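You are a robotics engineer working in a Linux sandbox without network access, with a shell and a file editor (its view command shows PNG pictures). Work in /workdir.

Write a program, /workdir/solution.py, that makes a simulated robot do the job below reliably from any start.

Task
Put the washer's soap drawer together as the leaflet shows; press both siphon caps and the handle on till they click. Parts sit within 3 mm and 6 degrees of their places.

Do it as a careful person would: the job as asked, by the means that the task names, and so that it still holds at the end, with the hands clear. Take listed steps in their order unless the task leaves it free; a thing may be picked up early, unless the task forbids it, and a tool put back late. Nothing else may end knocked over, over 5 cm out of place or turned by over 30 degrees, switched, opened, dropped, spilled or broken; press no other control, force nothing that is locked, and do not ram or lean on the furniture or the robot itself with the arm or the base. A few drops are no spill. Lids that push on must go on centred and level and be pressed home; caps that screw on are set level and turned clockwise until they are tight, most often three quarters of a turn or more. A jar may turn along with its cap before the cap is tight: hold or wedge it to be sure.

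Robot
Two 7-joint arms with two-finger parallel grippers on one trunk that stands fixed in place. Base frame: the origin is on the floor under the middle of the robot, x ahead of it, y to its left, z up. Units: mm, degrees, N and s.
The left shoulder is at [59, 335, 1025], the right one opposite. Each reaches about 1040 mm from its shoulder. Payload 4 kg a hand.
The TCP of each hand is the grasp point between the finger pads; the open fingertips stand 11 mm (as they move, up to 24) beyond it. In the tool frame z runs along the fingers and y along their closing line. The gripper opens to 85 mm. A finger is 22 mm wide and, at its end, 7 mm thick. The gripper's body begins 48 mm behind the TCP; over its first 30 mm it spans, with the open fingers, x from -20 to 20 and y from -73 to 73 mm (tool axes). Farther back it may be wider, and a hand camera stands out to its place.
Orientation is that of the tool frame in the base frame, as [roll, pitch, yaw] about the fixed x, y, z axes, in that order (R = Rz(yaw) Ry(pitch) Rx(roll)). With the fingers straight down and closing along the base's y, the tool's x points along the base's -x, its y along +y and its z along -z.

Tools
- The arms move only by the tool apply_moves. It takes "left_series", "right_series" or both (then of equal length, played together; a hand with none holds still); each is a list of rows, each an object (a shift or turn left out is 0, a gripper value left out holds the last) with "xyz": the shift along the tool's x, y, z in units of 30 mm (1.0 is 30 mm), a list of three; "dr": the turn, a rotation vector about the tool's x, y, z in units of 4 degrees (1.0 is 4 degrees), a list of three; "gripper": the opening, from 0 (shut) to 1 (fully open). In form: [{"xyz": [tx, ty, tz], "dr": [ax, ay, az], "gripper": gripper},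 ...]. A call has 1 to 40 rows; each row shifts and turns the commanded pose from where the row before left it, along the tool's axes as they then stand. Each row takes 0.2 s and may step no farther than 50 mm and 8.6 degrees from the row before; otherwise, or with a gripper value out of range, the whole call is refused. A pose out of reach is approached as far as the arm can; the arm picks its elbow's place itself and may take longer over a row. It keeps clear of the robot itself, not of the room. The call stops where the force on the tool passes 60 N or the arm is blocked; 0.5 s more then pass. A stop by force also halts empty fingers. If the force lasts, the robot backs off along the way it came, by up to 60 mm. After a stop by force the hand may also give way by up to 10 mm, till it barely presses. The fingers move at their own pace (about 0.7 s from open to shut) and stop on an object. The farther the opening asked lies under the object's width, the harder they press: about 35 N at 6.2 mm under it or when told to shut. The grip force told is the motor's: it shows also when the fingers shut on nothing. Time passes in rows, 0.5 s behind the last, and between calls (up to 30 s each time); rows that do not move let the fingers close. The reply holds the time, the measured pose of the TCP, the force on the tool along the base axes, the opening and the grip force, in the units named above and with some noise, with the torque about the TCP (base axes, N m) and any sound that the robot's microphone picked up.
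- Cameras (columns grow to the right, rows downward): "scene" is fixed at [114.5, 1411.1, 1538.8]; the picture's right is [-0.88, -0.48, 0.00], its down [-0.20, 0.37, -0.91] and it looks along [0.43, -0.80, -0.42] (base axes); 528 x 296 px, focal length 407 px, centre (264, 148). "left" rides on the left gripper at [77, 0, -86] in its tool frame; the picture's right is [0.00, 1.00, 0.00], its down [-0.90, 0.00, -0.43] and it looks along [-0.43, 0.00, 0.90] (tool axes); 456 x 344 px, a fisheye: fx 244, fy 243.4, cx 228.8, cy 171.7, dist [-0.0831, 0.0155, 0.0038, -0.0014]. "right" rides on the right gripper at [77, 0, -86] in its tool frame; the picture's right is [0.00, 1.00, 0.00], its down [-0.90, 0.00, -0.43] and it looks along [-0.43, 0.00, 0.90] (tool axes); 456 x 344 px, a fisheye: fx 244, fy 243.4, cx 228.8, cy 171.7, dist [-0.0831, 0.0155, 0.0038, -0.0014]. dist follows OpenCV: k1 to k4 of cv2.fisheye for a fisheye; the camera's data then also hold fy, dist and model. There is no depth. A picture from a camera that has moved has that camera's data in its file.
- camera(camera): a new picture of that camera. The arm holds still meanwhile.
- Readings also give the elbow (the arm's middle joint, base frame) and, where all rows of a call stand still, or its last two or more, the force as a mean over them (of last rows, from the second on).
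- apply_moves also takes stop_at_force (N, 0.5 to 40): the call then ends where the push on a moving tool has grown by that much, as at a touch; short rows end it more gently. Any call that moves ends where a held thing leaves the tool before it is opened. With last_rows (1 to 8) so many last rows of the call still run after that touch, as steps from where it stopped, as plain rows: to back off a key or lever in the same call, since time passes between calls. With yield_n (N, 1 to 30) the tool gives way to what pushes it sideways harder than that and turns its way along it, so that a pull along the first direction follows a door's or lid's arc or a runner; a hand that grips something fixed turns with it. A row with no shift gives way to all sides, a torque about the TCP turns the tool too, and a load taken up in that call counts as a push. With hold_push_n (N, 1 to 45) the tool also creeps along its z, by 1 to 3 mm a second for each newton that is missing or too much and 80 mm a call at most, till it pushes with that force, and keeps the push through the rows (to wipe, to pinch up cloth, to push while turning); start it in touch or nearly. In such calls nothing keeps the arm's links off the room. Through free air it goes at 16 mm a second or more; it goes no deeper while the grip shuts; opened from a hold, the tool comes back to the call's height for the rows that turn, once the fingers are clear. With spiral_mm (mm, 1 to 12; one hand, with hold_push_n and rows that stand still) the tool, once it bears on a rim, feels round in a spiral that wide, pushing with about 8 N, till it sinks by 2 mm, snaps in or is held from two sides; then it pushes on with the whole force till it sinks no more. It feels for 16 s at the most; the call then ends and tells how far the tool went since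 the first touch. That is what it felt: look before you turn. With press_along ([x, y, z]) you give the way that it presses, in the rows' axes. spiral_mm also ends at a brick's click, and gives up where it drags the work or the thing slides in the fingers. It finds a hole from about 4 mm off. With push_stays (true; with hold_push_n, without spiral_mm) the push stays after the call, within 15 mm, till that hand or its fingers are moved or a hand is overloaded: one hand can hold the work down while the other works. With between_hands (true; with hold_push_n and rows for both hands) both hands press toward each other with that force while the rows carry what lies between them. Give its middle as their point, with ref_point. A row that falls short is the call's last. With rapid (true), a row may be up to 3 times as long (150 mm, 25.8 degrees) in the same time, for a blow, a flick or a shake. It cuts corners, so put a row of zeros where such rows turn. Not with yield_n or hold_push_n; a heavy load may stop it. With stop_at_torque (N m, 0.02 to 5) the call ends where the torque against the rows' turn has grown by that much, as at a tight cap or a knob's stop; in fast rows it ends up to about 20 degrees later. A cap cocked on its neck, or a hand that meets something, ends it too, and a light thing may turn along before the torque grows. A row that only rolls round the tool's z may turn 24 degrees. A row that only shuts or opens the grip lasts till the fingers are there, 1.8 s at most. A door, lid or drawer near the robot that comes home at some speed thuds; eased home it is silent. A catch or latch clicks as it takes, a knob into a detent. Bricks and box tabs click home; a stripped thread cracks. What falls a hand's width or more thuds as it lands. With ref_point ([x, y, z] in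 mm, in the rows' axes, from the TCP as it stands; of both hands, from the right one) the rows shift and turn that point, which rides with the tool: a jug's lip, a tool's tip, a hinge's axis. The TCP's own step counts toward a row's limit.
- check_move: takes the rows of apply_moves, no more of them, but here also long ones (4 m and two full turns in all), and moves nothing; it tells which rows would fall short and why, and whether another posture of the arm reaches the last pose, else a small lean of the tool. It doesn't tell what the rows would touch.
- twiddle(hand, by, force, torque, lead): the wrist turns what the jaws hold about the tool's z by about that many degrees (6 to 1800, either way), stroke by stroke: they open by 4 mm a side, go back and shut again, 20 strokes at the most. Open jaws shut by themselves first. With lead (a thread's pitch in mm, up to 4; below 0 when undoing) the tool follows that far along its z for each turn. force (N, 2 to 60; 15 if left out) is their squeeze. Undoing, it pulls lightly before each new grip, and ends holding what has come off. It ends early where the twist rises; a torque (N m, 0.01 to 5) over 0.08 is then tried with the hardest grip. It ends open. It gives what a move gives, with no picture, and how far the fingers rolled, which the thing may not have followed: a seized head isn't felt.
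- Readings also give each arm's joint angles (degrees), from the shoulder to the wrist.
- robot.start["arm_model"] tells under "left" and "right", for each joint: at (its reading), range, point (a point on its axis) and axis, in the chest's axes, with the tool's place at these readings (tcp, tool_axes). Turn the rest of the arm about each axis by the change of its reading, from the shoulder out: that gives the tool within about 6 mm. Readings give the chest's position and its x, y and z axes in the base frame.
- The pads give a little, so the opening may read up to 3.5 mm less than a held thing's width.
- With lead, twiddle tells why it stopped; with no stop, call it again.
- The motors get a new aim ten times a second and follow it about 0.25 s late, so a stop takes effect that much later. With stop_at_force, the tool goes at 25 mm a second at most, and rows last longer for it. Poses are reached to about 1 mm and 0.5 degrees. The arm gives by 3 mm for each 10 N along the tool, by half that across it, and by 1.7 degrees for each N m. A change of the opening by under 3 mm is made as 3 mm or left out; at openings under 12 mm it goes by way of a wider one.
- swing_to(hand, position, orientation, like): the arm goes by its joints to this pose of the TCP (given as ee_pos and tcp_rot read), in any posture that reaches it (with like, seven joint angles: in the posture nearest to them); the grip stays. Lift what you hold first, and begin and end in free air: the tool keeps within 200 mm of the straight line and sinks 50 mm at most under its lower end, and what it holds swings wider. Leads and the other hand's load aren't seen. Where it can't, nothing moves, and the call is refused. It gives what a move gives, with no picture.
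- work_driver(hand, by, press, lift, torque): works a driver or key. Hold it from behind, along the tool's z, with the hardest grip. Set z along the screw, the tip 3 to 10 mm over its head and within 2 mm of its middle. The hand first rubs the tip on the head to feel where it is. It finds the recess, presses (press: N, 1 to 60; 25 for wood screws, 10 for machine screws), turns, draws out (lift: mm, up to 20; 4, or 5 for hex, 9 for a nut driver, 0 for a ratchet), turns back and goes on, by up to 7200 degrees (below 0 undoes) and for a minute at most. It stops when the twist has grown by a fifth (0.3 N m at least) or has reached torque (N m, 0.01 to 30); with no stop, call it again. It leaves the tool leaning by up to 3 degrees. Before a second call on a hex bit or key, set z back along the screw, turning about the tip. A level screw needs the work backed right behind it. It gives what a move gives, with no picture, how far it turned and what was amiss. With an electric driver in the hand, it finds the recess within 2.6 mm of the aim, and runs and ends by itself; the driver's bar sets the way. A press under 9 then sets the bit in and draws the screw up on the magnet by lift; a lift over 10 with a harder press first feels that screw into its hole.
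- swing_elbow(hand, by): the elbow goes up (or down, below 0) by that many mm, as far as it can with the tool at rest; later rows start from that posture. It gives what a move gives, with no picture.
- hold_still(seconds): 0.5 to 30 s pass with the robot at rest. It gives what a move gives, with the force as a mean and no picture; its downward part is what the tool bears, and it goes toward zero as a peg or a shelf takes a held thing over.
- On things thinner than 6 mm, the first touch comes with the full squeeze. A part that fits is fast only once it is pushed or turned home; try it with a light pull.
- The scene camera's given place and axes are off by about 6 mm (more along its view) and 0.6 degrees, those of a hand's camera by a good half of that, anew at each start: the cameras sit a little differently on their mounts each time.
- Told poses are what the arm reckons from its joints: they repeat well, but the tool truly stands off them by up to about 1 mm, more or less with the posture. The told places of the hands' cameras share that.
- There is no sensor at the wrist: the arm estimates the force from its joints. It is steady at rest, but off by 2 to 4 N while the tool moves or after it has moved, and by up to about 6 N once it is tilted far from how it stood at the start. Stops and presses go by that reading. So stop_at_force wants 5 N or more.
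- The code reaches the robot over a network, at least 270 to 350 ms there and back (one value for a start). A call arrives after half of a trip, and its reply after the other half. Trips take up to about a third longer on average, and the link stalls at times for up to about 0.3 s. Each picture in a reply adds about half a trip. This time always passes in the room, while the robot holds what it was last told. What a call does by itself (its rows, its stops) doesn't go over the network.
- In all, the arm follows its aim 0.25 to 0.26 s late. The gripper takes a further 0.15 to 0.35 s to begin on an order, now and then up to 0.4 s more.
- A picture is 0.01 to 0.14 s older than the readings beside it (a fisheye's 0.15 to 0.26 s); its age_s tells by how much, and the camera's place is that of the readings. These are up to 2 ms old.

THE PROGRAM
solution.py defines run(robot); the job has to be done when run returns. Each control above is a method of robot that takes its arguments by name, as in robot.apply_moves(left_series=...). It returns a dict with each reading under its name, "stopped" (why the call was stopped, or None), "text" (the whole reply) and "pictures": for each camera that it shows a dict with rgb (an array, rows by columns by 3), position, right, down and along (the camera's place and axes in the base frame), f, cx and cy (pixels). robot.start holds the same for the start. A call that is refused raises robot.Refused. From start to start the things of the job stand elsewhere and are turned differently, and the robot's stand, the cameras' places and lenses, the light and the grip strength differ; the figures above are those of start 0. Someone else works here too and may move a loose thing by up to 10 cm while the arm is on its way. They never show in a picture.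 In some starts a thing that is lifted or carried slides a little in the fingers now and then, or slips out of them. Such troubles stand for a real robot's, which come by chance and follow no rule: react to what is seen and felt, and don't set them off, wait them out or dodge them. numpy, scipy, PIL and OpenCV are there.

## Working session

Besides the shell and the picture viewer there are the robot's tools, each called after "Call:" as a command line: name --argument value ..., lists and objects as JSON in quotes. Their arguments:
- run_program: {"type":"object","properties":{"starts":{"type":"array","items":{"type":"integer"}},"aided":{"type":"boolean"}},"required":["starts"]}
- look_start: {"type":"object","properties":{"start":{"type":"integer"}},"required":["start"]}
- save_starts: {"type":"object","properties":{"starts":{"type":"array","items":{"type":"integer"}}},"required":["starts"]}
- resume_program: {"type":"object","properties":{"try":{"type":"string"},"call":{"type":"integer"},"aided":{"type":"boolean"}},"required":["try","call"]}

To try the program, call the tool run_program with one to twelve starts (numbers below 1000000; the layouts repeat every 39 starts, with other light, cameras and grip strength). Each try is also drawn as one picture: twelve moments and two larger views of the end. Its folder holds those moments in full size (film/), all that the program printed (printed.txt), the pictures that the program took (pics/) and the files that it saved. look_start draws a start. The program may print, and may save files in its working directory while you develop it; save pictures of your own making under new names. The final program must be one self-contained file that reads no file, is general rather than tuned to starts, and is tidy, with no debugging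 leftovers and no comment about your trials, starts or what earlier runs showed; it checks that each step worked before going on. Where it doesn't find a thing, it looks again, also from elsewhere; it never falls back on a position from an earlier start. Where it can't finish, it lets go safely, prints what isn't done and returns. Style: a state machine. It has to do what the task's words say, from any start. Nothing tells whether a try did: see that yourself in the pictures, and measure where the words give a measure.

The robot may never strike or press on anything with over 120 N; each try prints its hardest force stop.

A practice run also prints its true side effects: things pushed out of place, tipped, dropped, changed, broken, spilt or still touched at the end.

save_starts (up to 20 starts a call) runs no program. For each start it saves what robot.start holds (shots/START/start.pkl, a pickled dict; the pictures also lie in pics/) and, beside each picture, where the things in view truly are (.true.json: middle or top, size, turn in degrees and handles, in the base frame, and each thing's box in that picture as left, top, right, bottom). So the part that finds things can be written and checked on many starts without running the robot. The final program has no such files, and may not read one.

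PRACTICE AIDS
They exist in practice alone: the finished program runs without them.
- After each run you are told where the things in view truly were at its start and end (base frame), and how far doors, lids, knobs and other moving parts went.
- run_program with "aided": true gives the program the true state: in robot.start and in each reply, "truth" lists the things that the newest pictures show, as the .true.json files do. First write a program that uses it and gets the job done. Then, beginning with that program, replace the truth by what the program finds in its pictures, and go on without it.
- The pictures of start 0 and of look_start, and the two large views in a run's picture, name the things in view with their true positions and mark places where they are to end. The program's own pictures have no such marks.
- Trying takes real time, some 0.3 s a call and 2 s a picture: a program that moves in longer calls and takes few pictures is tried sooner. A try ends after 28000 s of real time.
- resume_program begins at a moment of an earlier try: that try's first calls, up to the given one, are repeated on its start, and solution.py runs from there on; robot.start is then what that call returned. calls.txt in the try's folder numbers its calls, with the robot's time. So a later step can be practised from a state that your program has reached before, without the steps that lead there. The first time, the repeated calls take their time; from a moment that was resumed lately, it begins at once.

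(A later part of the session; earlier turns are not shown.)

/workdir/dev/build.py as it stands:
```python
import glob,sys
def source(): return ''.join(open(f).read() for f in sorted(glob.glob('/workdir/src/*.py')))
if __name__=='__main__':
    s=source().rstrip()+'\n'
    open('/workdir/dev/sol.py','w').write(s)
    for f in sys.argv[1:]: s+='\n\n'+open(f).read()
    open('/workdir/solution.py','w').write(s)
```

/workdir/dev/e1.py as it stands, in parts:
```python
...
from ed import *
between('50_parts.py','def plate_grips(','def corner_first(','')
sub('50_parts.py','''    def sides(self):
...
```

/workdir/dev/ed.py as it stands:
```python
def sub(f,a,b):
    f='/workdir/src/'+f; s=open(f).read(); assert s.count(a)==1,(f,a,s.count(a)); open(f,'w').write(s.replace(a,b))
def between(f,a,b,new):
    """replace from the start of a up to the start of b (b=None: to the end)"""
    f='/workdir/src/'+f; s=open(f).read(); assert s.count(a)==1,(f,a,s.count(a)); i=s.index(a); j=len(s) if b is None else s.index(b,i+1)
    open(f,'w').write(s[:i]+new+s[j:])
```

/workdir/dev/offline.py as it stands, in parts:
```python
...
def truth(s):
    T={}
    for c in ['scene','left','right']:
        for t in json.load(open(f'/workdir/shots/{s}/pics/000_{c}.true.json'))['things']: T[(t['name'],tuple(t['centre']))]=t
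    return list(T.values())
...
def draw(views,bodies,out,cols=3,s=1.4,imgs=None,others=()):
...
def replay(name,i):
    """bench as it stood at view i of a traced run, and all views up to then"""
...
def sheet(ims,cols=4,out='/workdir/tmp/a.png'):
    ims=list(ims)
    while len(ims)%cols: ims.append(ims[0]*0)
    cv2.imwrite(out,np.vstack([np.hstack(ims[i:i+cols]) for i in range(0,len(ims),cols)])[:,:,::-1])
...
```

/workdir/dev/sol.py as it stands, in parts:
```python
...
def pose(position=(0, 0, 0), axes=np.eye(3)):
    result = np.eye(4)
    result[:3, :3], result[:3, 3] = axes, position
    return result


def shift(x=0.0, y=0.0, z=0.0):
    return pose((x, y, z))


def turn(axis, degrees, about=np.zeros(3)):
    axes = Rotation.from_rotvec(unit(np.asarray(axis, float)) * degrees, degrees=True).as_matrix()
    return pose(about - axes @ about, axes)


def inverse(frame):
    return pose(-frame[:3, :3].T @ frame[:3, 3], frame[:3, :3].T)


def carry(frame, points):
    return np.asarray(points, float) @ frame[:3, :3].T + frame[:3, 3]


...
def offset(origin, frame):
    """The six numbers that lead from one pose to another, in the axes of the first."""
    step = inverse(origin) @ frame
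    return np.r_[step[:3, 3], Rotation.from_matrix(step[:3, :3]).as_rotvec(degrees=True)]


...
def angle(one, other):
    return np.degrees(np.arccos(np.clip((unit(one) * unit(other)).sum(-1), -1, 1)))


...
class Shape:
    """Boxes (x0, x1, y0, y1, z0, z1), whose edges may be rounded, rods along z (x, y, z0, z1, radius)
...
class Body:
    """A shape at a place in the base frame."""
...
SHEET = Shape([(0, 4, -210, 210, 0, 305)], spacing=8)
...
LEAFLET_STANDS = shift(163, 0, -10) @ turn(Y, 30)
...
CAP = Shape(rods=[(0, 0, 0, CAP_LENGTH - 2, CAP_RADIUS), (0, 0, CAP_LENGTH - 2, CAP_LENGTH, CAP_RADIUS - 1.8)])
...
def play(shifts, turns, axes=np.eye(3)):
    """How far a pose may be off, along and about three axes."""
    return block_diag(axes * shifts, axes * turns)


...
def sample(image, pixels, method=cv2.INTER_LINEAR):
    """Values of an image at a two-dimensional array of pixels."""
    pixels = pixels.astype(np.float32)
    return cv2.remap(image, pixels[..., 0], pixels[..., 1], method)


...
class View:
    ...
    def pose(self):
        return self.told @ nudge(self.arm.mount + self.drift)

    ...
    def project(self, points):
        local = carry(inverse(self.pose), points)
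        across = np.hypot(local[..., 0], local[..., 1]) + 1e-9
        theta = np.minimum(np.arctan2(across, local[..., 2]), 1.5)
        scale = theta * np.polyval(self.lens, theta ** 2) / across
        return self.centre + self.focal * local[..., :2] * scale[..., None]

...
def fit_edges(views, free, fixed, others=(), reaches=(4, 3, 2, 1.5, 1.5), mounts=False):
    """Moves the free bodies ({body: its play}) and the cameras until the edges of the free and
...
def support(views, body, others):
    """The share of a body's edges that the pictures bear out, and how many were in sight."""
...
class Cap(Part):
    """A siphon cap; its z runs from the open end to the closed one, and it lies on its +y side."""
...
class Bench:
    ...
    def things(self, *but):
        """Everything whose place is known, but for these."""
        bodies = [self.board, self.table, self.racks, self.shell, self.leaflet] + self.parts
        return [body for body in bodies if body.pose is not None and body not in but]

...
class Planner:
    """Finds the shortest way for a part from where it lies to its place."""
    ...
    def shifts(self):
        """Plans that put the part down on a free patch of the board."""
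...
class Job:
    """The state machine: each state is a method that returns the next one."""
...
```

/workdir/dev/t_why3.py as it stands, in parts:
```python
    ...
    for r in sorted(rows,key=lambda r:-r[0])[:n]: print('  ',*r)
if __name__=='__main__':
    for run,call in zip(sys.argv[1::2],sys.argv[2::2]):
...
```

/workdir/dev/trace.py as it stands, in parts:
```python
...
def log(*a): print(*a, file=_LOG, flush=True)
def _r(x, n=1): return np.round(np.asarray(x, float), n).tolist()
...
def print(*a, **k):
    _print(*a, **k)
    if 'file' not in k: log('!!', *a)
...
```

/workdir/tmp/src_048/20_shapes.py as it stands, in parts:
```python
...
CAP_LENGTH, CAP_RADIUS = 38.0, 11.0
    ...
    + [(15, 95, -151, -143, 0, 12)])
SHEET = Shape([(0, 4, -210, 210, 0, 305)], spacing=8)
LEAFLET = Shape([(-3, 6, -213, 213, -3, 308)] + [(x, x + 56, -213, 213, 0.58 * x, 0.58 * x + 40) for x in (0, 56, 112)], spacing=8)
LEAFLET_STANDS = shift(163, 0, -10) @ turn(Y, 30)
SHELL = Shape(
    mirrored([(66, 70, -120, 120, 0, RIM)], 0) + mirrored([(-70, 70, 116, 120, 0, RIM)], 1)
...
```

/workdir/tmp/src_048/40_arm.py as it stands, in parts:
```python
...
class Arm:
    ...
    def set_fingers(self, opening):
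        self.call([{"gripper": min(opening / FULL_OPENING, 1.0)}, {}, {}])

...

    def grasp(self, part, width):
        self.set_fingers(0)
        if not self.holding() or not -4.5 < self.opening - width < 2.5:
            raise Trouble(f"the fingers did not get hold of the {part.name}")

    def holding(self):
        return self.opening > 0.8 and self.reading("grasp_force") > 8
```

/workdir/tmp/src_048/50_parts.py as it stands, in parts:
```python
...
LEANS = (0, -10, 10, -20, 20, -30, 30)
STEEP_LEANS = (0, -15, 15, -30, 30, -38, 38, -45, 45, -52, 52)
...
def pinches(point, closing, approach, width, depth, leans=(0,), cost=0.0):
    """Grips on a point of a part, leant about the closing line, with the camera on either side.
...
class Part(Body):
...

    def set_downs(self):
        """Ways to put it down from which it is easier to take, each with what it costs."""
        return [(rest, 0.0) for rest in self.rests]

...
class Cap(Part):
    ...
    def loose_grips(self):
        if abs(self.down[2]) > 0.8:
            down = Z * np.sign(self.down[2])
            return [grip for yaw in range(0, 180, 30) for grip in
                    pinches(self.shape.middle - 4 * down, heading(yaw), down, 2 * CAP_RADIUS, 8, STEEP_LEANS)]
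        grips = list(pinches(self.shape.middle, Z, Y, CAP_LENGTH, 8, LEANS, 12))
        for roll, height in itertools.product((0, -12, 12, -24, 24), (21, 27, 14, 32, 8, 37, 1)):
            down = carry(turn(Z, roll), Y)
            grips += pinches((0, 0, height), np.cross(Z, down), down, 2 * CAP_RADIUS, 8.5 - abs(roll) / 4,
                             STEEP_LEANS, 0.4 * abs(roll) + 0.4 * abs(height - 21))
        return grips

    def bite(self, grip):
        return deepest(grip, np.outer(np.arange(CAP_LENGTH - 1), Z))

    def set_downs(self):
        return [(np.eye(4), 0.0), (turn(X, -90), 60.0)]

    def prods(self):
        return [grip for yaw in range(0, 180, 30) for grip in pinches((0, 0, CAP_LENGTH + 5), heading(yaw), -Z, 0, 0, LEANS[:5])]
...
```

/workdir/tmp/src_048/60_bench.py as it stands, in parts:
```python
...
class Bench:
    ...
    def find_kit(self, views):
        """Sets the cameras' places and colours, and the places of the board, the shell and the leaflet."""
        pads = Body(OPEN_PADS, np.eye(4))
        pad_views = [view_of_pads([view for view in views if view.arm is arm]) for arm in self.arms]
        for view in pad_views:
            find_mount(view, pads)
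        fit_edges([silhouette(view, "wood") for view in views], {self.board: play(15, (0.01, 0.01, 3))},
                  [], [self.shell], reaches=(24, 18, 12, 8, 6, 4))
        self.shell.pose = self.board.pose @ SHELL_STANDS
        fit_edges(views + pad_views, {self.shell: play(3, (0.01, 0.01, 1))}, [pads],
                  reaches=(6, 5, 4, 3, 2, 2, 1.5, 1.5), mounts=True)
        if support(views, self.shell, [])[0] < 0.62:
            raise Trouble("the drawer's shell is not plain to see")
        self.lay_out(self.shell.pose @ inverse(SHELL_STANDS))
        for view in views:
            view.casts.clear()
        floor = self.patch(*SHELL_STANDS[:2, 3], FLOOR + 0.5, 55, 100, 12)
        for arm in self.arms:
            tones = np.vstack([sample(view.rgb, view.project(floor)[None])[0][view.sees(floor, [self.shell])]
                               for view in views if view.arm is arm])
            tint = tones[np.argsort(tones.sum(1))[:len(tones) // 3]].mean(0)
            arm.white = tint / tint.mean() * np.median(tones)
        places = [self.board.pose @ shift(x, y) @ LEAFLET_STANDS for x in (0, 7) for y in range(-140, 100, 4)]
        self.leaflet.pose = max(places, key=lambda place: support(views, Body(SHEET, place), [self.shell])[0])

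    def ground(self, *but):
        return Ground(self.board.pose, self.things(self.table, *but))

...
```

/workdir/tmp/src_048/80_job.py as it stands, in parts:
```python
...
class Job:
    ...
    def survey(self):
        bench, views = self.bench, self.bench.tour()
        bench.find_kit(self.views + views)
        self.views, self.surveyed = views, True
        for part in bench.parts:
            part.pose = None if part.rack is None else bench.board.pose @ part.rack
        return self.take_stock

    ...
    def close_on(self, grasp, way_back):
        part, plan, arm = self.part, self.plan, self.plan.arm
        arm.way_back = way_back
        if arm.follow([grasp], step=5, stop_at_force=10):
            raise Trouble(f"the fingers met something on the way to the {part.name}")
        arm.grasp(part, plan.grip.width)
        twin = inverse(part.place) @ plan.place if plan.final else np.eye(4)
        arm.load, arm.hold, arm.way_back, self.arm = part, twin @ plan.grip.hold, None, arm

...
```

View /workdir/tmp/a.png

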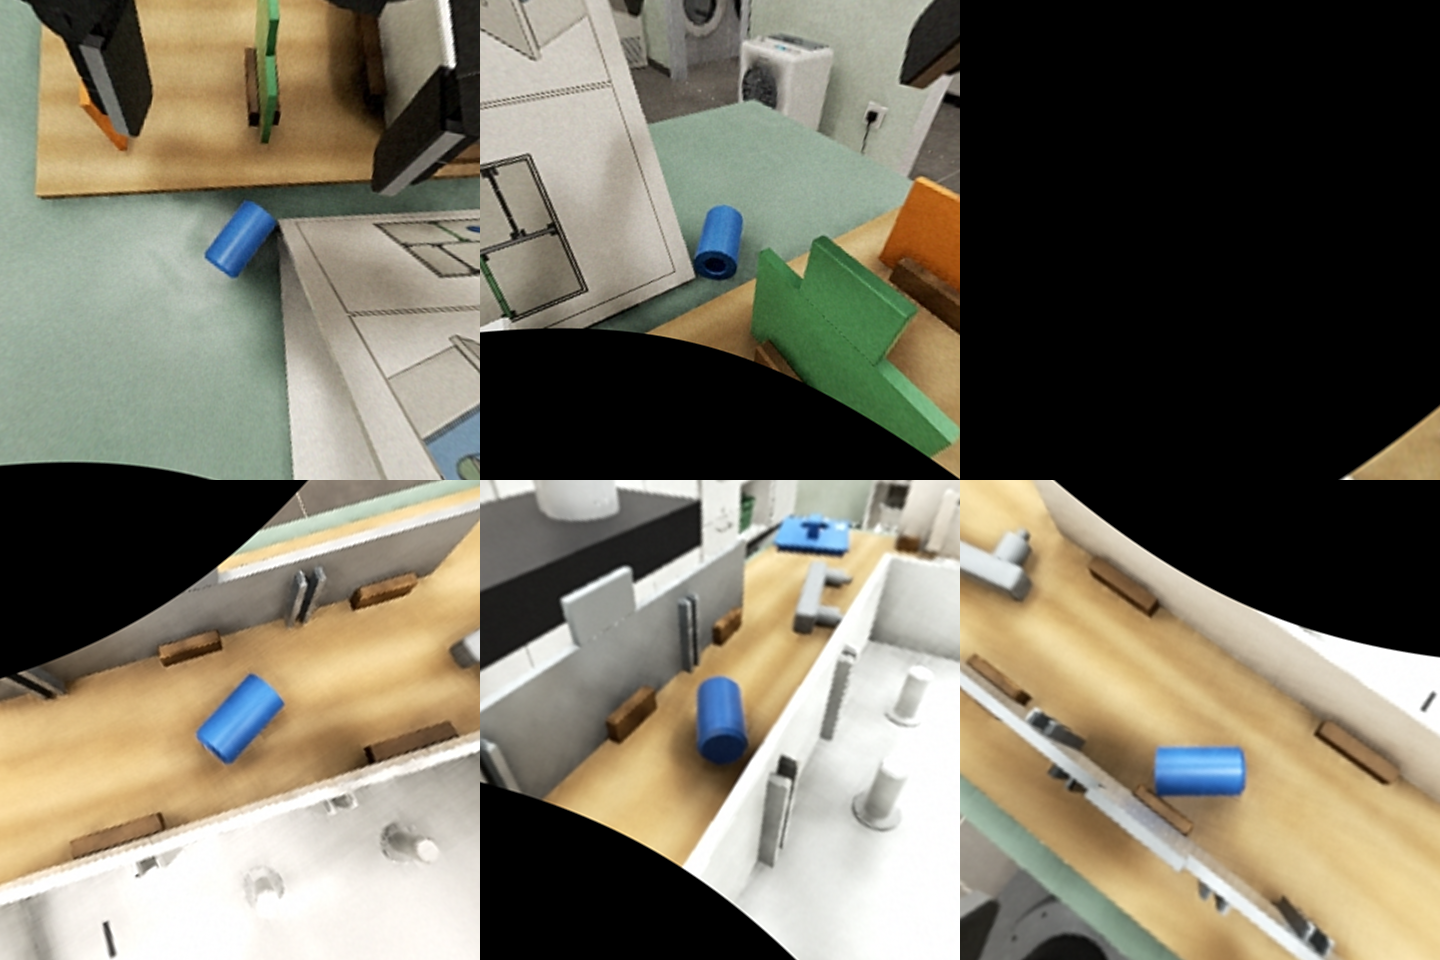

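```bash
cd /workdir/dev; export OMP_NUM_THREADS=1 OPENBLAS_NUM_THREADS=1; python3 - <<'E'
from offline import *
for s in range(39):
    try: T=truth(s)
    except Exception as e: print(s,'no shot'); continue
    c=[t for t in T if 'board' in t['name']][0]['centre']
    L=[t for t in T if 'leaflet' in t['name']]
    caps=[(int(t['centre'][0]-c[0]),int(t['centre'][1]-c[1]),int(t['yaw'])) for t in T if 'cap' in t['name']]
    print(s,int(c[0]),int(c[1]),[(np.subtract(t['centre'],c).round().tolist(),t['yaw']) for t in L],caps, L[0].get('size') if L and s<2 else '')
E
cat x_drag.py | head -30
```

```text
0 628 100 [] [(-121, -172, 44), (157, -329, -40)] 
1 628 -50 [] [(-60, 69, -14), (8, -367, 21)] 
2 628 -50 [([257.0, 0.0, 121.0], -90.0)] [(-68, -239, -13), (-130, -372, -52)] 
3 628 0 [] [(-9, -360, 2), (45, -242, -2)] 
4 528 50 [([257.0, 0.0, 121.0], -90.0)] [(-51, -41, 36), (-60, -364, -104)] 
5 478 50 [([260.0, 1.0, 121.0], -90.0)] [(162, -325, -68), (46, -362, 167)] 
6 528 100 [([257.0, 0.0, 121.0], -90.0)] [(1, -360, 160), (-109, -326, 10)] 
7 578 -50 [([259.0, -21.0, 121.0], -92.0)] [(21, -370, -110), (113, -363, -9)] 
8 628 50 [] [(-37, -331, 134), (21, -260, 18)] 
9 628 -100 [([258.0, 10.0, 121.0], -90.0)] [(59, -323, 16), (95, -258, -159)] 
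10 478 -50 [([257.0, 0.0, 121.0], -90.0)] [(-139, -69, 176), (-122, -364, 108)] 
11 528 0 [([257.0, 0.0, 121.0], -90.0)] [(5, -333, -25), (-134, -287, -17)] 
12 478 50 [([257.0, 0.0, 121.0], -90.0)] [(-48, 115, -85), (-51, -250, -119)] 
13 528 0 [([257.0, 0.0, 121.0], -90.0)] [(-130, -332, -41), (-43, -85, -33)] 
14 478 -100 [([257.0, 0.0, 121.0], -90.0)] [(-81, -374, 165), (34, -239, -19)] 
15 628 0 [] [(-46, -362, -89), (-135, -172, 147)] 
16 578 50 [([254.0, 19.0, 121.0], -90.0)] [(117, -370, -119), (82, -248, 0)] 
17 578 -50 [] [(4, -356, -135), (-46, -120, 90)] 
18 428 50 [([254.0, 15.0, 121.0], -90.0)] [(-77, -262, 131), (119, -328, -30)] 
19 578 -100 [([257.0, 0.0, 121.0], -90.0)] [(-68, -374, -134), (-5, -366, -150)] 
20 428 50 [([258.0, -7.0, 121.0], -89.0)] [(8, -337, 97), (110, -361, -48)] 
21 528 50 [([260.0, -13.0, 121.0], -88.0)] [(-83, -259, -16), (-64, -372, 174)] 
22 478 -50 [([257.0, 0.0, 121.0], -90.0)] [(75, -339, -90), (-28, -355, -63)] 
23 578 50 [([257.0, 0.0, 121.0], -90.0)] [(-78, -244, -13), (-43, -169, 76)] 
24 528 50 [([262.0, -55.0, 121.0], -90.0)] [(-62, 66, 37), (-74, -234, 34)] 
25 528 50 [([256.0, 14.0, 121.0], -91.0)] [(-60, -2, 21), (-111, -333, -8)] 
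26 478 50 [([257.0, 0.0, 121.0], -90.0)] [(96, -337, 27), (215, -280, -28)] 
27 528 0 [([260.0, -94.0, 121.0], -90.0)] [(-61, -367, -31), (-102, -252, -16)] 
28 528 0 [([264.0, -2.0, 121.0], -91.0)] [(-16, -374, -47), (70, -331, 20)] 
29 528 50 [([259.0, 9.0, 121.0], -89.0)] [(19, -259, 127), (-130, -196, -154)] 
30 628 -50 [([256.0, 4.0, 121.0], -90.0)] [(171, -227, 50), (-96, -318, 57)] 
31 428 -50 [([260.0, -6.0, 121.0], -92.0)] [(-95, -369, 5), (38, -171, -114)] 
32 478 -100 [] [(202, -300, -152), (-108, -162, -22)] 
33 628 100 [] [(-56, -103, 129), (112, -332, -79)] 
34 528 -50 [] [(11, -368, -61), (25, -183, 38)] 
35 478 0 [([262.0, 68.0, 121.0], -91.0)] [(49, -256, -33), (47, -178, -149)] 
36 578 0 [] [(126, -174, 111), (-109, -187, 7)] 
37 478 50 [([260.0, -12.0, 121.0], -89.0)] [(62, -323, -155), (-53, -23, 64)] 
38 528 100 [([257.0, 0.0, 121.0], -90.0)] [(-62, -60, -166), (-132, -171, 41)] 
def TWEAK(job):
    def exp(job):
        b=job.bench; part=job.part; arm=b.arms[int(part.middle[1]<b.board.pose[1,3])]
        def tr(tag):
            for a in b.arms: b.look(a)
            log('TRUTH',tag,[(t['name'],t['centre'],t['yaw'],t['tilt']) for t in b.readings['truth'] if part.name in t['name']],_r(arm.tool[:3,3]))
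        if part.name=='handle':
            pt=carry(part.pose,(0,0,28)); pt[2]=766; way=Y*35; tool=frame_of(pt+24*Z+3*Y,-Z+0.0*Y,X)
            tool=turn(X,-12,pt)@tool
        else:
            pt=part.middle+2*Z; way=np.array([-25,-25,0.]); tool=frame_of(pt+24*Z,-Z-0.15*X*0,Y)
        tool=max([tool,tool@HALF_TURN],key=lambda t:min(arm.slack([t])[0],10)+finger_room(b,part,np.eye(4),Grip(t,0,0),0))
        log('room',finger_room(b,part,np.eye(4),Grip(tool,0,0),0),arm.slack([tool]))
        arm.set_fingers(0); b.travel(arm,shift(z=40)@tool); tr('before')
        for force in (4,8):
            arm.follow([shift(z=-10)@tool],step=4,stop_at_force=6)
            rows=arm.rows([pose(way*0.7)@arm.aim],3,8)
            arm.call([{}]*3+rows+[{}],hold_push_n=force,press_along=(-Z@arm.tool[:3,:3]).tolist()); arm.aim=arm.tool
            tr('dragged'); tool=arm.tool; arm.move([shift(z=15)@tool]); tr('up')
    Job.choose_grip=exp
```

```bash
cd /workdir/dev; export OMP_NUM_THREADS=1 OPENBLAS_NUM_THREADS=1; python3 - <<'E'
from offline import *
b,V=replay('050_start30',25)
S=Body(SHEET,b.leaflet.pose)
draw([V[i] for i in (3,4,5,9,10,11,22,23,24)],[S],'/workdir/tmp/a.png',3,1.1)
E
```

```text
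(no output)
```

View /workdir/tmp/a.png

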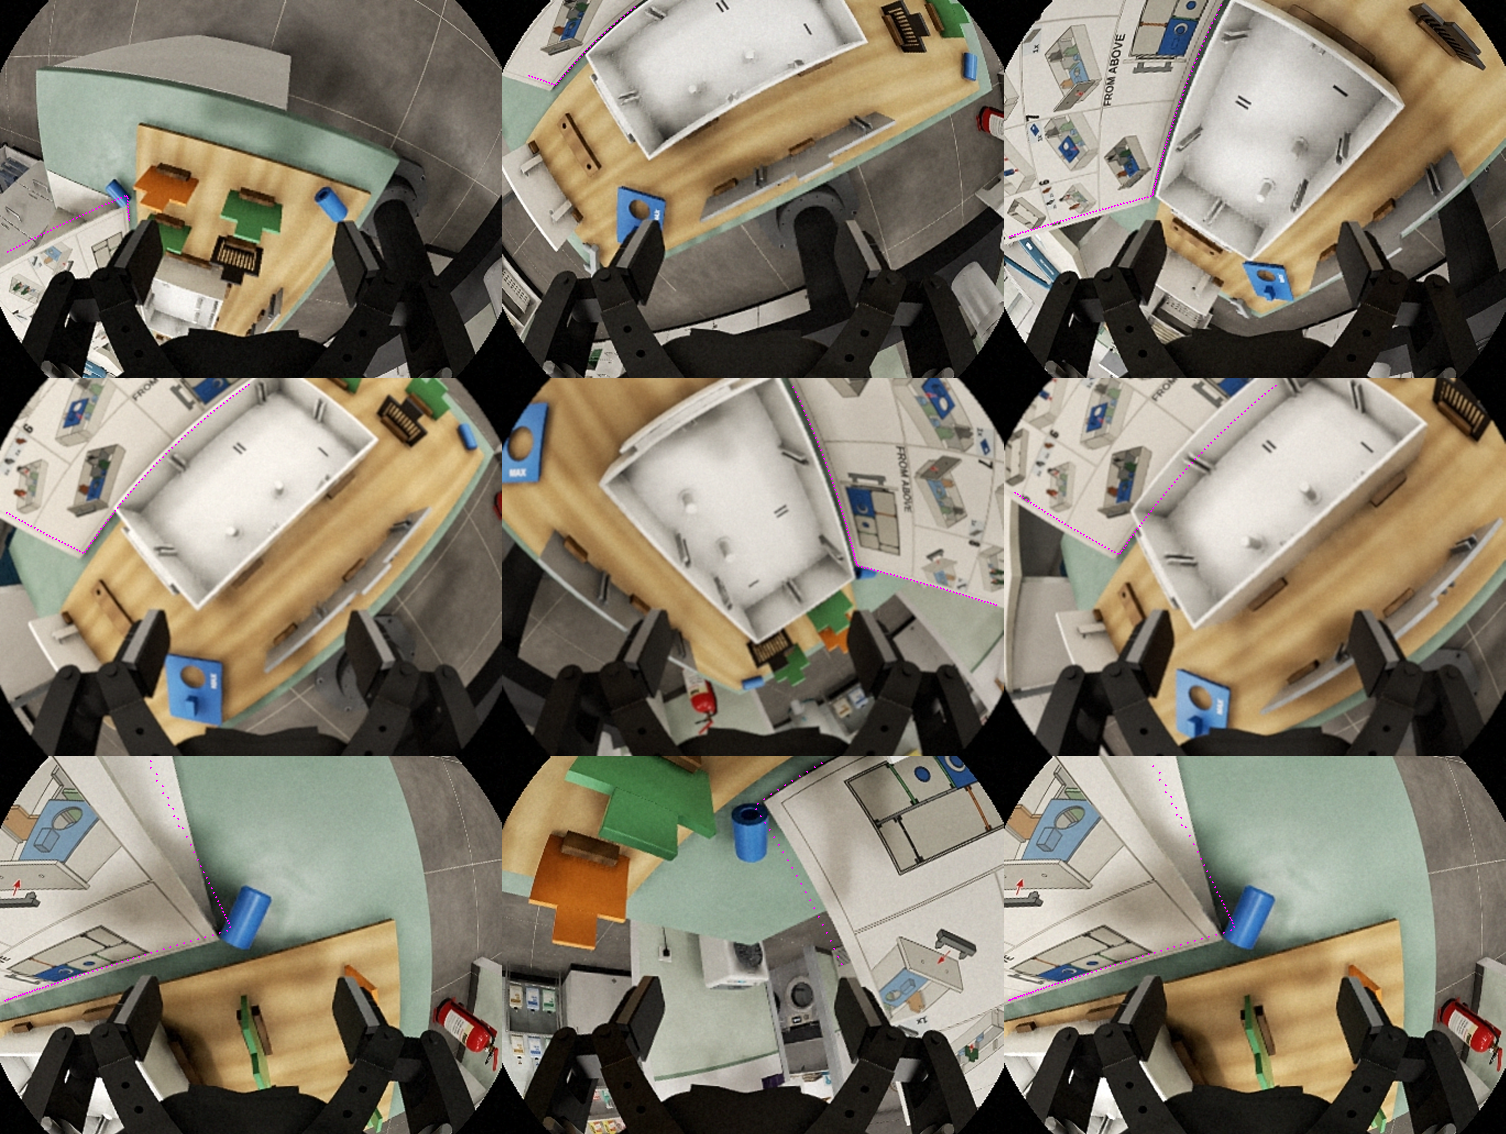

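```bash
cd /workdir/dev; export OMP_NUM_THREADS=1 OPENBLAS_NUM_THREADS=1; python3 - <<'E'
from offline import *
print([t for t in truth(30) if 'leaflet' in t['name']])
b,V=replay('050_start30',29)
P=b.board.pose@shift(y=4)@LEAFLET_STANDS
def ortho(v,y0,z0,h=60,n=480):
    g=np.linspace(-h,h,n); Yy,Zz=np.meshgrid(y0-g,z0-g)
    im=np.ascontiguousarray(sample(v.rgb,v.project(carry(P,np.stack([0*Yy,Yy,Zz],-1))),cv2.INTER_CUBIC).clip(0,255).astype(np.uint8))
    for y in (-210,-200,200,210):
        u=int((y0-y+h)/(2*h)*(n-1)); im[::8,u:u+1]=(255,0,255) if 0<=u<n else im[::8,u:u+1]
    for z in (0,10,305):
        u=int((z0-z+h)/(2*h)*(n-1))
        if 0<=u<n: im[u,::8]=(255,0,255)
    return im
sheet([ortho(V[22],-180,40),ortho(V[23],-180,40),ortho(V[3],-180,40),ortho(V[5],180,40),ortho(V[9],180,40),ortho(V[6],180,40)],3)
E
```

```text
[{'name': 'soap drawer leaflet', 'centre': [884.0, -46.0, 873.0], 'size': [420.0, 193.0, 265.0], 'yaw': -90.0, 'tilt': 0, 'foot_top_z': [740.0, 1005.0], 'box': [241, 238, 406, 377]}]
```

View /workdir/tmp/a.png

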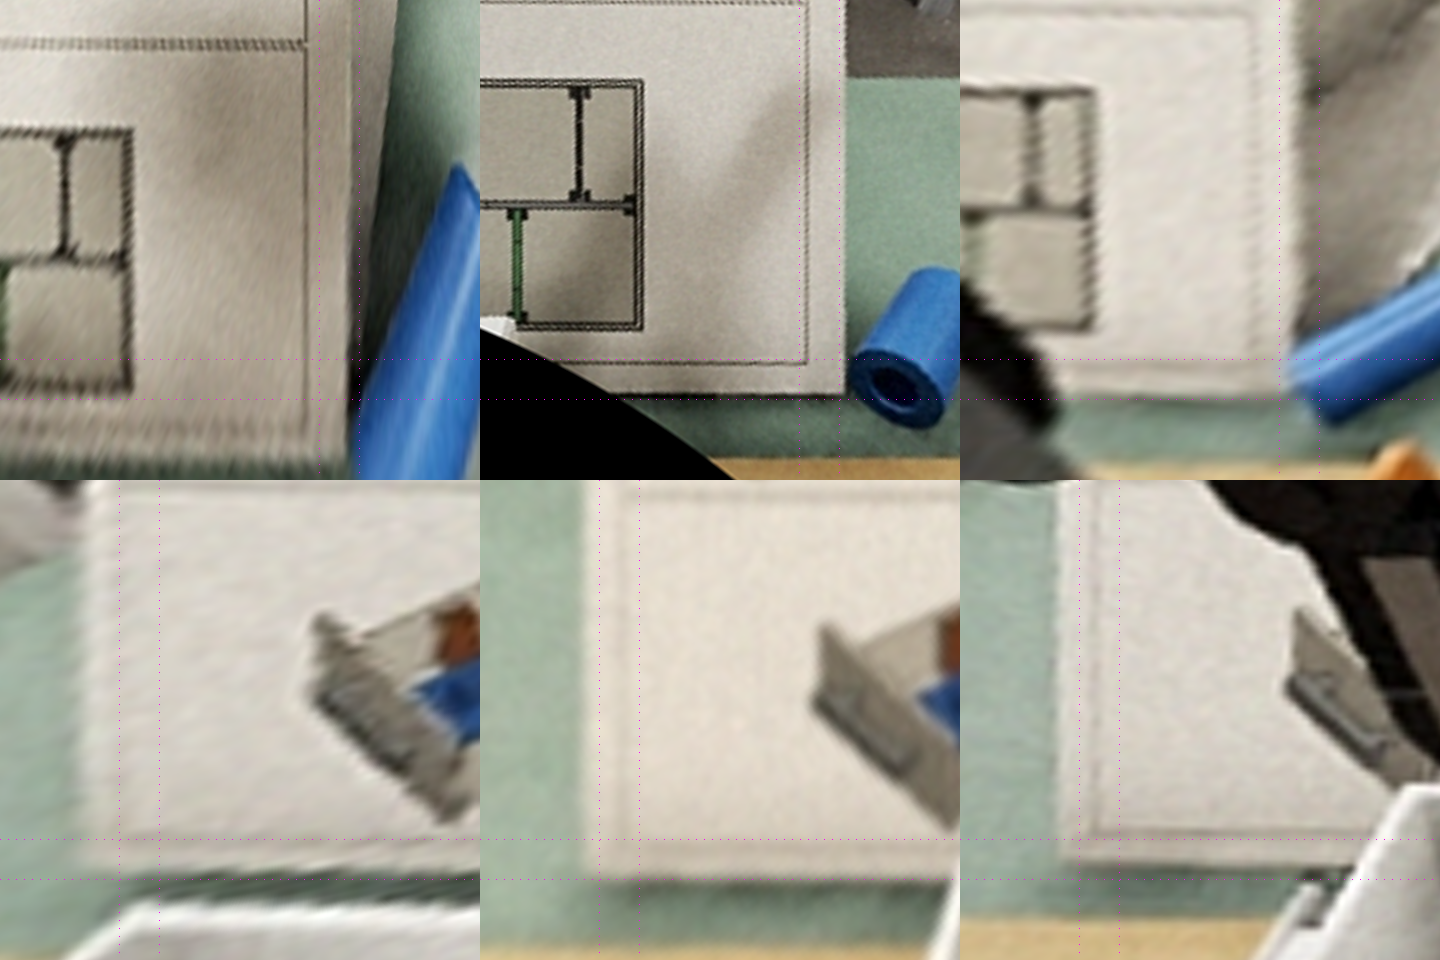

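```bash
cd /workdir/dev; export OMP_NUM_THREADS=1 OPENBLAS_NUM_THREADS=1; cat > t_leaf.py <<'E'
from offline import *
from multiprocessing import Pool
S2=Shape([(0,4,-210,210,0,305),(-0.4,0,-200.5,200.5,7.5,265)],spacing=8)
def tl(s):
    T=truth(s%39); c=[t for t in T if 'board' in t['name']][0]['centre']; L=[t for t in T if 'leaflet' in t['name']]
    return (L[0]['centre'][0]-c[0]-257,L[0]['centre'][1]-c[1],L[0]['yaw']+90) if L else None
def one(d):
    s=int(d.split('start')[1]); t=tl(s)
    if t is None: return
    b,V=replay(d.split('/')[-1],13); V=V[2:]
    old=carry(inverse(b.board.pose),b.leaflet.pose[:3,3])
    true=b.board.pose@shift(t[0],t[1])@turn(Z,t[2],about=257*X)
    B=Body(S2,true@LEAFLET_STANDS)
    fit_edges(V,{B:play(3,1.5)},[],b.things(b.leaflet,b.board,b.table),reaches=(4,4,3,3,2,2,1.5,1.5))
    return s,t,round(old[1]-t[1]),offset(shift(163,0,-10),inverse(true)@B.pose@turn(Y,-30)).round(1),round(support(V,B,[b.shell])[0],2)
if __name__=='__main__':
    with Pool(2) as P: A=[a for a in P.map(one,sorted(glob.glob('/workdir/runs/04[78]_*')+glob.glob('/workdir/runs/050_*'))) if a]
    for a in A: print(*a)
    print(np.median([a[3] for a in A],0))
E
python3 t_leaf.py
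```

```text
139 (0.0, 0.0, 0.0) 4 [-2.8  0.1  5.9  0.1  0.   0. ] 0.65
140 (0.0, 0.0, 0.0) -8 [-3.  -0.7  6.8  0.2  0.2  0.2] 0.75
141 (5.0, -55.0, 0.0) -1 [-3.9  0.9  9.   0.7  2.6  0.1] 0.78
142 (-1.0, 14.0, -1.0) 2 [-3.   0.3  7.   0.   0.1  0.1] 0.82
143 (0.0, 0.0, 0.0) 0 [-2.  -0.6  5.6  0.3 -0.1  0.3] 0.74
144 (3.0, -94.0, 0.0) -2 [-3.2  0.3  6.5  0.1  0.  -0.1] 0.69
145 (7.0, -2.0, -1.0) -2 [-2.3 -0.3  6.5 -0.1 -0.1  0.3] 0.81
163 (2.0, -21.0, -2.0) -7 [-2.6 -0.5  6.4  0.1  0.   0.2] 0.73
166 (0.0, 0.0, 0.0) 4 [-3.6  0.6  7.4 -0.2  1.5 -0.2] 0.61
169 (0.0, 0.0, 0.0) -8 [-3.  -0.4  5.9  0.2  0.1  0.2] 0.59
197 (0.0, 0.0, 0.0) -8 [-2.7 -0.3  6.1  0.1 -0.1  0.1] 0.72
201 (0.0, 0.0, 0.0) -8 [-2.7 -0.2  5.8  0.2 -0.   0.1] 0.79
205 (0.0, 0.0, 0.0) 4 [-2.9 -0.1  6.2  0.2  0.2  0.1] 0.68
208 (0.0, 0.0, 0.0) -8 [-3.1  0.1  6.4  0.1  0.   0.1] 0.71
209 (0.0, 0.0, 0.0) 4 [-2.5 -0.4  6.2  0.2  0.2  0.1] 0.71
211 (-3.0, 19.0, 0.0) 5 [-2.5  1.2  6.3  0.1  0.  -0.2] 0.68
219 (5.0, -55.0, 0.0) -1 [-3.4  0.7  8.1  0.7  2.2  0.1] 0.77
222 (3.0, -94.0, 0.0) -2 [-4.6 -0.   9.6 -0.1  2.6 -0.2] 0.71
30 (-1.0, 4.0, 0.0) -8 [-1.8  0.1  5.9  0.3 -0.1  0.1] 0.7
37 (3.0, -12.0, 1.0) 8 [-3.  -0.1  7.3 -0.1  1.7  0.2] 0.77
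[-2.95 -0.05  6.4   0.1   0.05  0.1 ]
```

```bash
cd /workdir/dev; export OMP_NUM_THREADS=1 OPENBLAS_NUM_THREADS=1; python3 - <<'E'
import sys; sys.path.insert(0,'/workdir/dev')
from ed import *
sub('20_shapes.py','''SHEET = Shape([(0, 4, -210, 210, 0, 305)], spacing=8)
LEAFLET = Shape([(-3, 6, -213, 213, -3, 308)] + [(x, x + 56, -213, 213, 0.58 * x, 0.58 * x + 40) for x in (0, 56, 112)], spacing=8)
LEAFLET_STANDS = shift(163, 0, -10) @ turn(Y, 30)
''','''SHEET_WITH_FRAME = Shape([(0, 4, -210, 210, 0, 298), (-0.4, 0, -200.5, 200.5, 7.5, 265)], spacing=8)
LEAFLET = Shape([(-1, 14, -211, 211, -1, 300)] + [(x, x + 56, -211, 211, 0.58 * x - 7, 0.58 * x + 33) for x in (0, 56, 112)],
                spacing=8)
LEAFLET_STANDS = shift(160, 0, -3.6) @ turn(Y, 30)
''')
sub('60_bench.py','''        places = [self.board.pose @ shift(x, y) @ LEAFLET_STANDS for x in (0, 7) for y in range(-140, 100, 4)]
        self.leaflet.pose = max(places, key=lambda place: support(views, Body(SHEET, place), [self.shell])[0])
''','''        self.find_leaflet(views)

    def find_leaflet(self, views):
        """The leaflet stands somewhere along the back of the board."""
        sheets = [Body(SHEET_WITH_FRAME, self.board.pose @ shift(x, y) @ LEAFLET_STANDS) for x in (0, 5) for y in range(-140, 120, 3)]

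        def shown(sheet):
            return support(views, sheet, [self.shell])[0]

        likeliest = heapq.nlargest(4, sheets, key=shown)
        for sheet in likeliest:
            fit_edges(views, {sheet: play((4, 4, 0.01), (0.01, 0.01, 1.5))}, [], [self.shell], reaches=(4, 3, 3, 2, 1.5, 1.5))
        self.leaflet.pose = max(likeliest, key=shown).pose
''')
sub('60_bench.py','"""Sets the cameras\' places and colours, and the places of the board, the shell and the leaflet."""','"""Sets the cameras\' places and colours, and the places of the board and the shell."""')
sub('60_bench.py','''        self.find_leaflet(views)

    def find_leaflet''','''
    def find_leaflet''')
sub('80_job.py','''        bench.find_kit(self.views + views)
''','''        bench.find_kit(self.views + views)
        bench.find_leaflet(views)
''')
sub('50_parts.py','''                             STEEP_LEANS, 0.4 * abs(roll) + 0.4 * abs(height - 21))
        return grips
''','''                             STEEP_LEANS, 0.4 * abs(roll) + 0.4 * abs(height - 21))
        for skew in (-75, -60, -45, -30, -15, 15, 30, 45, 60, 75):
            closing = carry(turn(Y, skew), Z)
            grips += pinches(self.shape.middle, closing, Y, np.abs(closing) @ (2 * CAP_RADIUS, 0, CAP_LENGTH), 8, LEANS[:5], 35)
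        return grips

    def narrowest(self, grip):
        """Taken askew, it may swing straight between the pads."""
        return 2 * CAP_RADIUS
''')
sub('50_parts.py','''    def set_downs(self):
        """Ways to put it down''','''    def narrowest(self, grip):
        """The least width that it can have between the pads in a grip."""
        return grip.width

    def set_downs(self):
        """Ways to put it down''')
sub('40_arm.py','''    def grasp(self, part, width):
        self.set_fingers(0)
        if not self.holding() or not -4.5 < self.opening - width < 2.5:''','''    def grasp(self, part, grip):
        self.set_fingers(0)
        if not self.holding() or not part.narrowest(grip) - 4.5 < self.opening < grip.width + 2.5:''')
sub('80_job.py','arm.grasp(part, plan.grip.width)','arm.grasp(part, plan.grip)')
E
cat > t_leaf.py <<'E'
from offline import *
from multiprocessing import Pool
def tl(s):
    T=truth(s%39); c=[t for t in T if 'board' in t['name']][0]['centre']; L=[t for t in T if 'leaflet' in t['name']]
    return (L[0]['centre'][0]-c[0]-257,L[0]['centre'][1]-c[1],L[0]['yaw']+90) if L else None
def one(d):
    s=int(d.split('start')[1]); t=tl(s)
    b,V=replay(d.split('/')[-1],11); V=V[2:]
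    b=replay(d.split('/')[-1],13)[0]; V=replay(d.split('/')[-1],13)[1][2:12]
    t0=time.time(); b.find_leaflet(V)
    e=offset(b.board.pose@shift(257),b.leaflet.pose@inverse(LEAFLET_STANDS)@shift(257))[[0,1,5]]
    return s,t,(e-(t or 0)).round(1),round(support(V,Body(SHEET_WITH_FRAME,b.leaflet.pose),[b.shell])[0],2),round(time.time()-t0)
if __name__=='__main__':
    with Pool(2) as P: A=[a for a in P.map(one,sorted(glob.glob('/workdir/runs/04[578]_*')+glob.glob('/workdir/runs/050_*'))) if a]
    for a in A: print(*a)
E
python3 t_leaf.py; python3 t_why3.py 050_start37 48 | head -6
```

```text
85 (2.0, -21.0, -2.0) [3.  0.6 1.2] 0.64 8
86 None [ -2.7 -20.2   0.6] 0.67 8
87 (1.0, 10.0, 0.0) [ 0.8 -0.  -0.1] 0.71 7
88 (0.0, 0.0, 0.0) [0.4 0.1 0. ] 0.75 7
89 (0.0, 0.0, 0.0) [-0.1  0.3  0. ] 0.71 7
90 (0.0, 0.0, 0.0) [-0.2  0.2 -0.1] 0.7 7
91 (0.0, 0.0, 0.0) [-0.5  0.2  0. ] 0.58 7
92 (0.0, 0.0, 0.0) [-0.2 -0.2  0. ] 0.77 7
93 None [ 0.1  0.4 -0. ] 0.73 7
94 (-3.0, 19.0, 0.0) [ 6.4 11.2  0.3] 0.5 7
95 None [1.1 8.7 0.9] 0.52 7
96 (-3.0, 15.0, 0.0) [8.3 2.7 0.2] 0.58 7
139 (0.0, 0.0, 0.0) [ 0.  -0.4  0. ] 0.71 7
140 (0.0, 0.0, 0.0) [ 0.1 -0.1  0. ] 0.66 7
141 (5.0, -55.0, 0.0) [ 0.1  0.6 -0.2] 0.81 7
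142 (-1.0, 14.0, -1.0) [0.1 0.4 0.1] 0.79 7
143 (0.0, 0.0, 0.0) [ 0.2 -0.1 -0. ] 0.72 7
144 (3.0, -94.0, 0.0) [-0.1  0.5 -0.1] 0.65 7
145 (7.0, -2.0, -1.0) [0.4 0.4 0.4] 0.7 7
156 None [-1.6  6.7 -0.1] 0.74 7
157 None [  1.2 -15.6   0.2] 0.79 7
163 (2.0, -21.0, -2.0) [ 3.2 -6.4  1.7] 0.52 7
166 (0.0, 0.0, 0.0) [-0.1  0.1 -0. ] 0.63 7
169 (0.0, 0.0, 0.0) [-0.2  0.3  0. ] 0.62 7
197 (0.0, 0.0, 0.0) [-0.  -0.1 -0. ] 0.71 7
198 None [  3.6 -20.8  -0.2] 0.57 7
201 (0.0, 0.0, 0.0) [-0.   0.1 -0. ] 0.73 7
203 None [ -2.8 -20.6   0.5] 0.56 7
205 (0.0, 0.0, 0.0) [0.1 0.4 0. ] 0.68 7
208 (0.0, 0.0, 0.0) [-0.3  0.6 -0. ] 0.67 7
209 (0.0, 0.0, 0.0) [0.3 0.2 0. ] 0.77 7
210 None [0.1 0.  0. ] 0.63 7
211 (-3.0, 19.0, 0.0) [ 8.4 -7.  -0.5] 0.53 7
212 None [0.6 8.1 0.9] 0.52 7
219 (5.0, -55.0, 0.0) [ 0.2  0.9 -0.2] 0.78 7
222 (3.0, -94.0, 0.0) [ 0.2  0.3 -0. ] 0.69 7
30 (-1.0, 4.0, 0.0) [ 0.9  1.  -0.2] 0.71 7
37 (3.0, -12.0, 1.0) [ 0.4 -0.3  0.3] 0.71 6
siphon cap mid [-53. -23.  11.] axis [ 0.52 -0.86 -0.  ] leaflet y -4
   8.0 7.6 l 19 42.39920039123706 8.0 [0.0, -14.0, 19.0] [-0.0, 0.0, -1.0] ['racks'] [8.0, 36.0, 14.0] 0
   8.0 7.6 l 19 42.39920039123706 8.0 [0.0, -14.0, 19.0] [-0.0, 0.0, -1.0] ['racks'] [-8.0, -36.0, 14.0] 0
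   8.0 8.0 l 19 43.90896534380864 8.0 [0.0, -14.0, 19.0] [-0.0, 0.0, -1.0] ['racks'] [8.0, 38.0, 14.0] 0
   8.0 8.0 l 19 43.90896534380864 8.0 [0.0, -14.0, 19.0] [-0.0, 0.0, -1.0] ['racks'] [-8.0, -38.0, 14.0] 0
   8.0 8.0 l 31 43.90896534380864 6.9 [-2.0, -15.0, 20.0] [-0.17, -0.0, -0.98] ['racks'] [8.0, 38.0, 10.0] 0
```

```bash
cd /workdir/dev; export OMP_NUM_THREADS=1 OPENBLAS_NUM_THREADS=1; python3 - <<'E'
import sys; sys.path.insert(0,'/workdir/dev')
from ed import *
between('60_bench.py','    def find_leaflet(self, views):','    def ground(self','''    def find_leaflet(self, views):
        """The leaflet stands somewhere along the back of the board, and about square to it."""
        def shown(sheet):
            return support(views, sheet, [self.shell])[0]

        def likeliest(places):
            return heapq.nlargest(4, [Body(SHEET_WITH_FRAME, place) for place in places], key=shown)

        sheets = likeliest(self.board.pose @ shift(x, y) @ LEAFLET_STANDS for x in (0, 5) for y in range(-140, 120, 4))
        sheets = likeliest(turn(Z, yaw, sheet.pose[:3, 3]) @ shift(x, y) @ sheet.pose for sheet in sheets[:2]
                           for x, y, yaw in itertools.product((-8, -4, 0, 4), (-9, -4, 0, 4, 9), (-2, 0, 2)))
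        for sheet in sheets:
            fit_edges(views, {sheet: play((4, 4, 0.01), (0.01, 0.01, 1.5))}, [], [self.shell], reaches=(4, 3, 3, 2, 1.5, 1.5))
        self.leaflet.pose = max(sheets, key=shown).pose

''')
E
grep -n -A3 "sheets, key=shown" ../src/60_bench.py; python3 t_leaf.py | awk '{printf "%s | ", $0; if (NR%2==0) print ""}'
cat > x_skew.py <<'E'
# ---- practice only: take a lying cap askew again and again
_SK=[15,30,45,60,75,-75,-60,-45,-30,-15]; _loose=Cap.loose_grips; _K=[0]
def _askew(cap):
    G=_loose(cap)
    if _K[0]<2: return G
    c=carry(turn(Y,_SK[_K[0]-2]),Z)
    return [g for g in G if g.cost>=35 and abs(g.hold[:3,1]@c)>0.999 and abs(g.hold[2,3]-19)<8 and g.width>25]
Cap.loose_grips=_askew
Cap.set_downs=lambda cap: [(turn(X,-90),0.0)]
def choose_grip(job):
    _K[0]+=1; job.moves=0
    if _K[0]>len(_SK)+1: return job.finish
    job.plan=next(Planner(job.bench,job.part).shifts()); job.fumbles=0
    log('SKEW',_SK[_K[0]-2] if _K[0]>1 else None,'w',round(job.plan.grip.width,1),'tilt',round(angle((job.part.pose@job.plan.grip.hold)[:3,2],-Z)),'to',_r(carry(inverse(job.bench.board.pose)@job.plan.place,CAP.middle)))
    return job.reach
Job.choose_grip=choose_grip
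E
python3 build.py trace.py x_skew.py
```

```text
311:        self.leaflet.pose = max(sheets, key=shown).pose
312-
313-    def ground(self, *but):
314-        return Ground(self.board.pose, self.things(self.table, *but))
85 (2.0, -21.0, -2.0) [0.5 0.3 0.1] 0.76 10 | 86 None [ -2.7 -20.5   0.6] 0.68 10 | 
87 (1.0, 10.0, 0.0) [ 0.8  0.  -0.1] 0.75 10 | 88 (0.0, 0.0, 0.0) [0.4 0.1 0. ] 0.78 10 | 
89 (0.0, 0.0, 0.0) [-0.1  0.3  0. ] 0.7 9 | 90 (0.0, 0.0, 0.0) [-0.2 -0.2 -0.1] 0.66 9 | 
91 (0.0, 0.0, 0.0) [-0.5  0.2  0. ] 0.58 9 | 92 (0.0, 0.0, 0.0) [-0.2  0.   0. ] 0.75 9 | 
93 None [ 0.1  0.2 -0. ] 0.72 9 | 94 (-3.0, 19.0, 0.0) [ 0.4  0.7 -0.2] 0.66 10 | 
95 None [ 3.8 10.   1.9] 0.73 10 | 96 (-3.0, 15.0, 0.0) [0.1 1.2 0.4] 0.75 9 | 
139 (0.0, 0.0, 0.0) [ 0.1  0.1 -0. ] 0.69 10 | 140 (0.0, 0.0, 0.0) [ 0.1 -0.   0. ] 0.67 9 | 
141 (5.0, -55.0, 0.0) [ 0.2  0.4 -0.1] 0.84 9 | 142 (-1.0, 14.0, -1.0) [0.1 0.3 0.1] 0.79 10 | 
143 (0.0, 0.0, 0.0) [ 0.2  0.3 -0. ] 0.71 9 | 144 (3.0, -94.0, 0.0) [-0.2  0.1 -0.1] 0.63 9 | 
145 (7.0, -2.0, -1.0) [ 0.5 -0.4  0.4] 0.73 9 | 156 None [-1.5  7.3 -0.1] 0.8 9 | 
157 None [  1.2 -15.7   0.2] 0.79 9 | 163 (2.0, -21.0, -2.0) [0.3 0.4 0.2] 0.69 10 | 
166 (0.0, 0.0, 0.0) [-0.1 -0.3 -0. ] 0.61 9 | 169 (0.0, 0.0, 0.0) [4.2 1.1 1.8] 0.55 9 | 
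197 (0.0, 0.0, 0.0) [ 0.   0.5 -0. ] 0.69 9 | 198 None [  3.6 -20.8  -0.2] 0.57 9 | 
201 (0.0, 0.0, 0.0) [-0.   0.1 -0. ] 0.74 9 | 203 None [ -2.7 -20.4   0.5] 0.61 9 | 
205 (0.0, 0.0, 0.0) [0.1 0.4 0. ] 0.66 9 | 208 (0.0, 0.0, 0.0) [-0.3  0.6 -0. ] 0.68 9 | 
209 (0.0, 0.0, 0.0) [0.3 0.2 0. ] 0.71 10 | 210 None [0.1 0.1 0. ] 0.63 9 | 
211 (-3.0, 19.0, 0.0) [ 0.3  1.  -0.2] 0.69 9 | 212 None [3.6 9.8 1.9] 0.64 9 | 
219 (5.0, -55.0, 0.0) [ 0.3  1.3 -0.2] 0.82 9 | 222 (3.0, -94.0, 0.0) [ 0.2  0.4 -0. ] 0.73 9 | 
30 (-1.0, 4.0, 0.0) [ 0.9  0.8 -0.2] 0.72 10 | 37 (3.0, -12.0, 1.0) [ 0.4 -0.3  0.3] 0.71 9 | 
```

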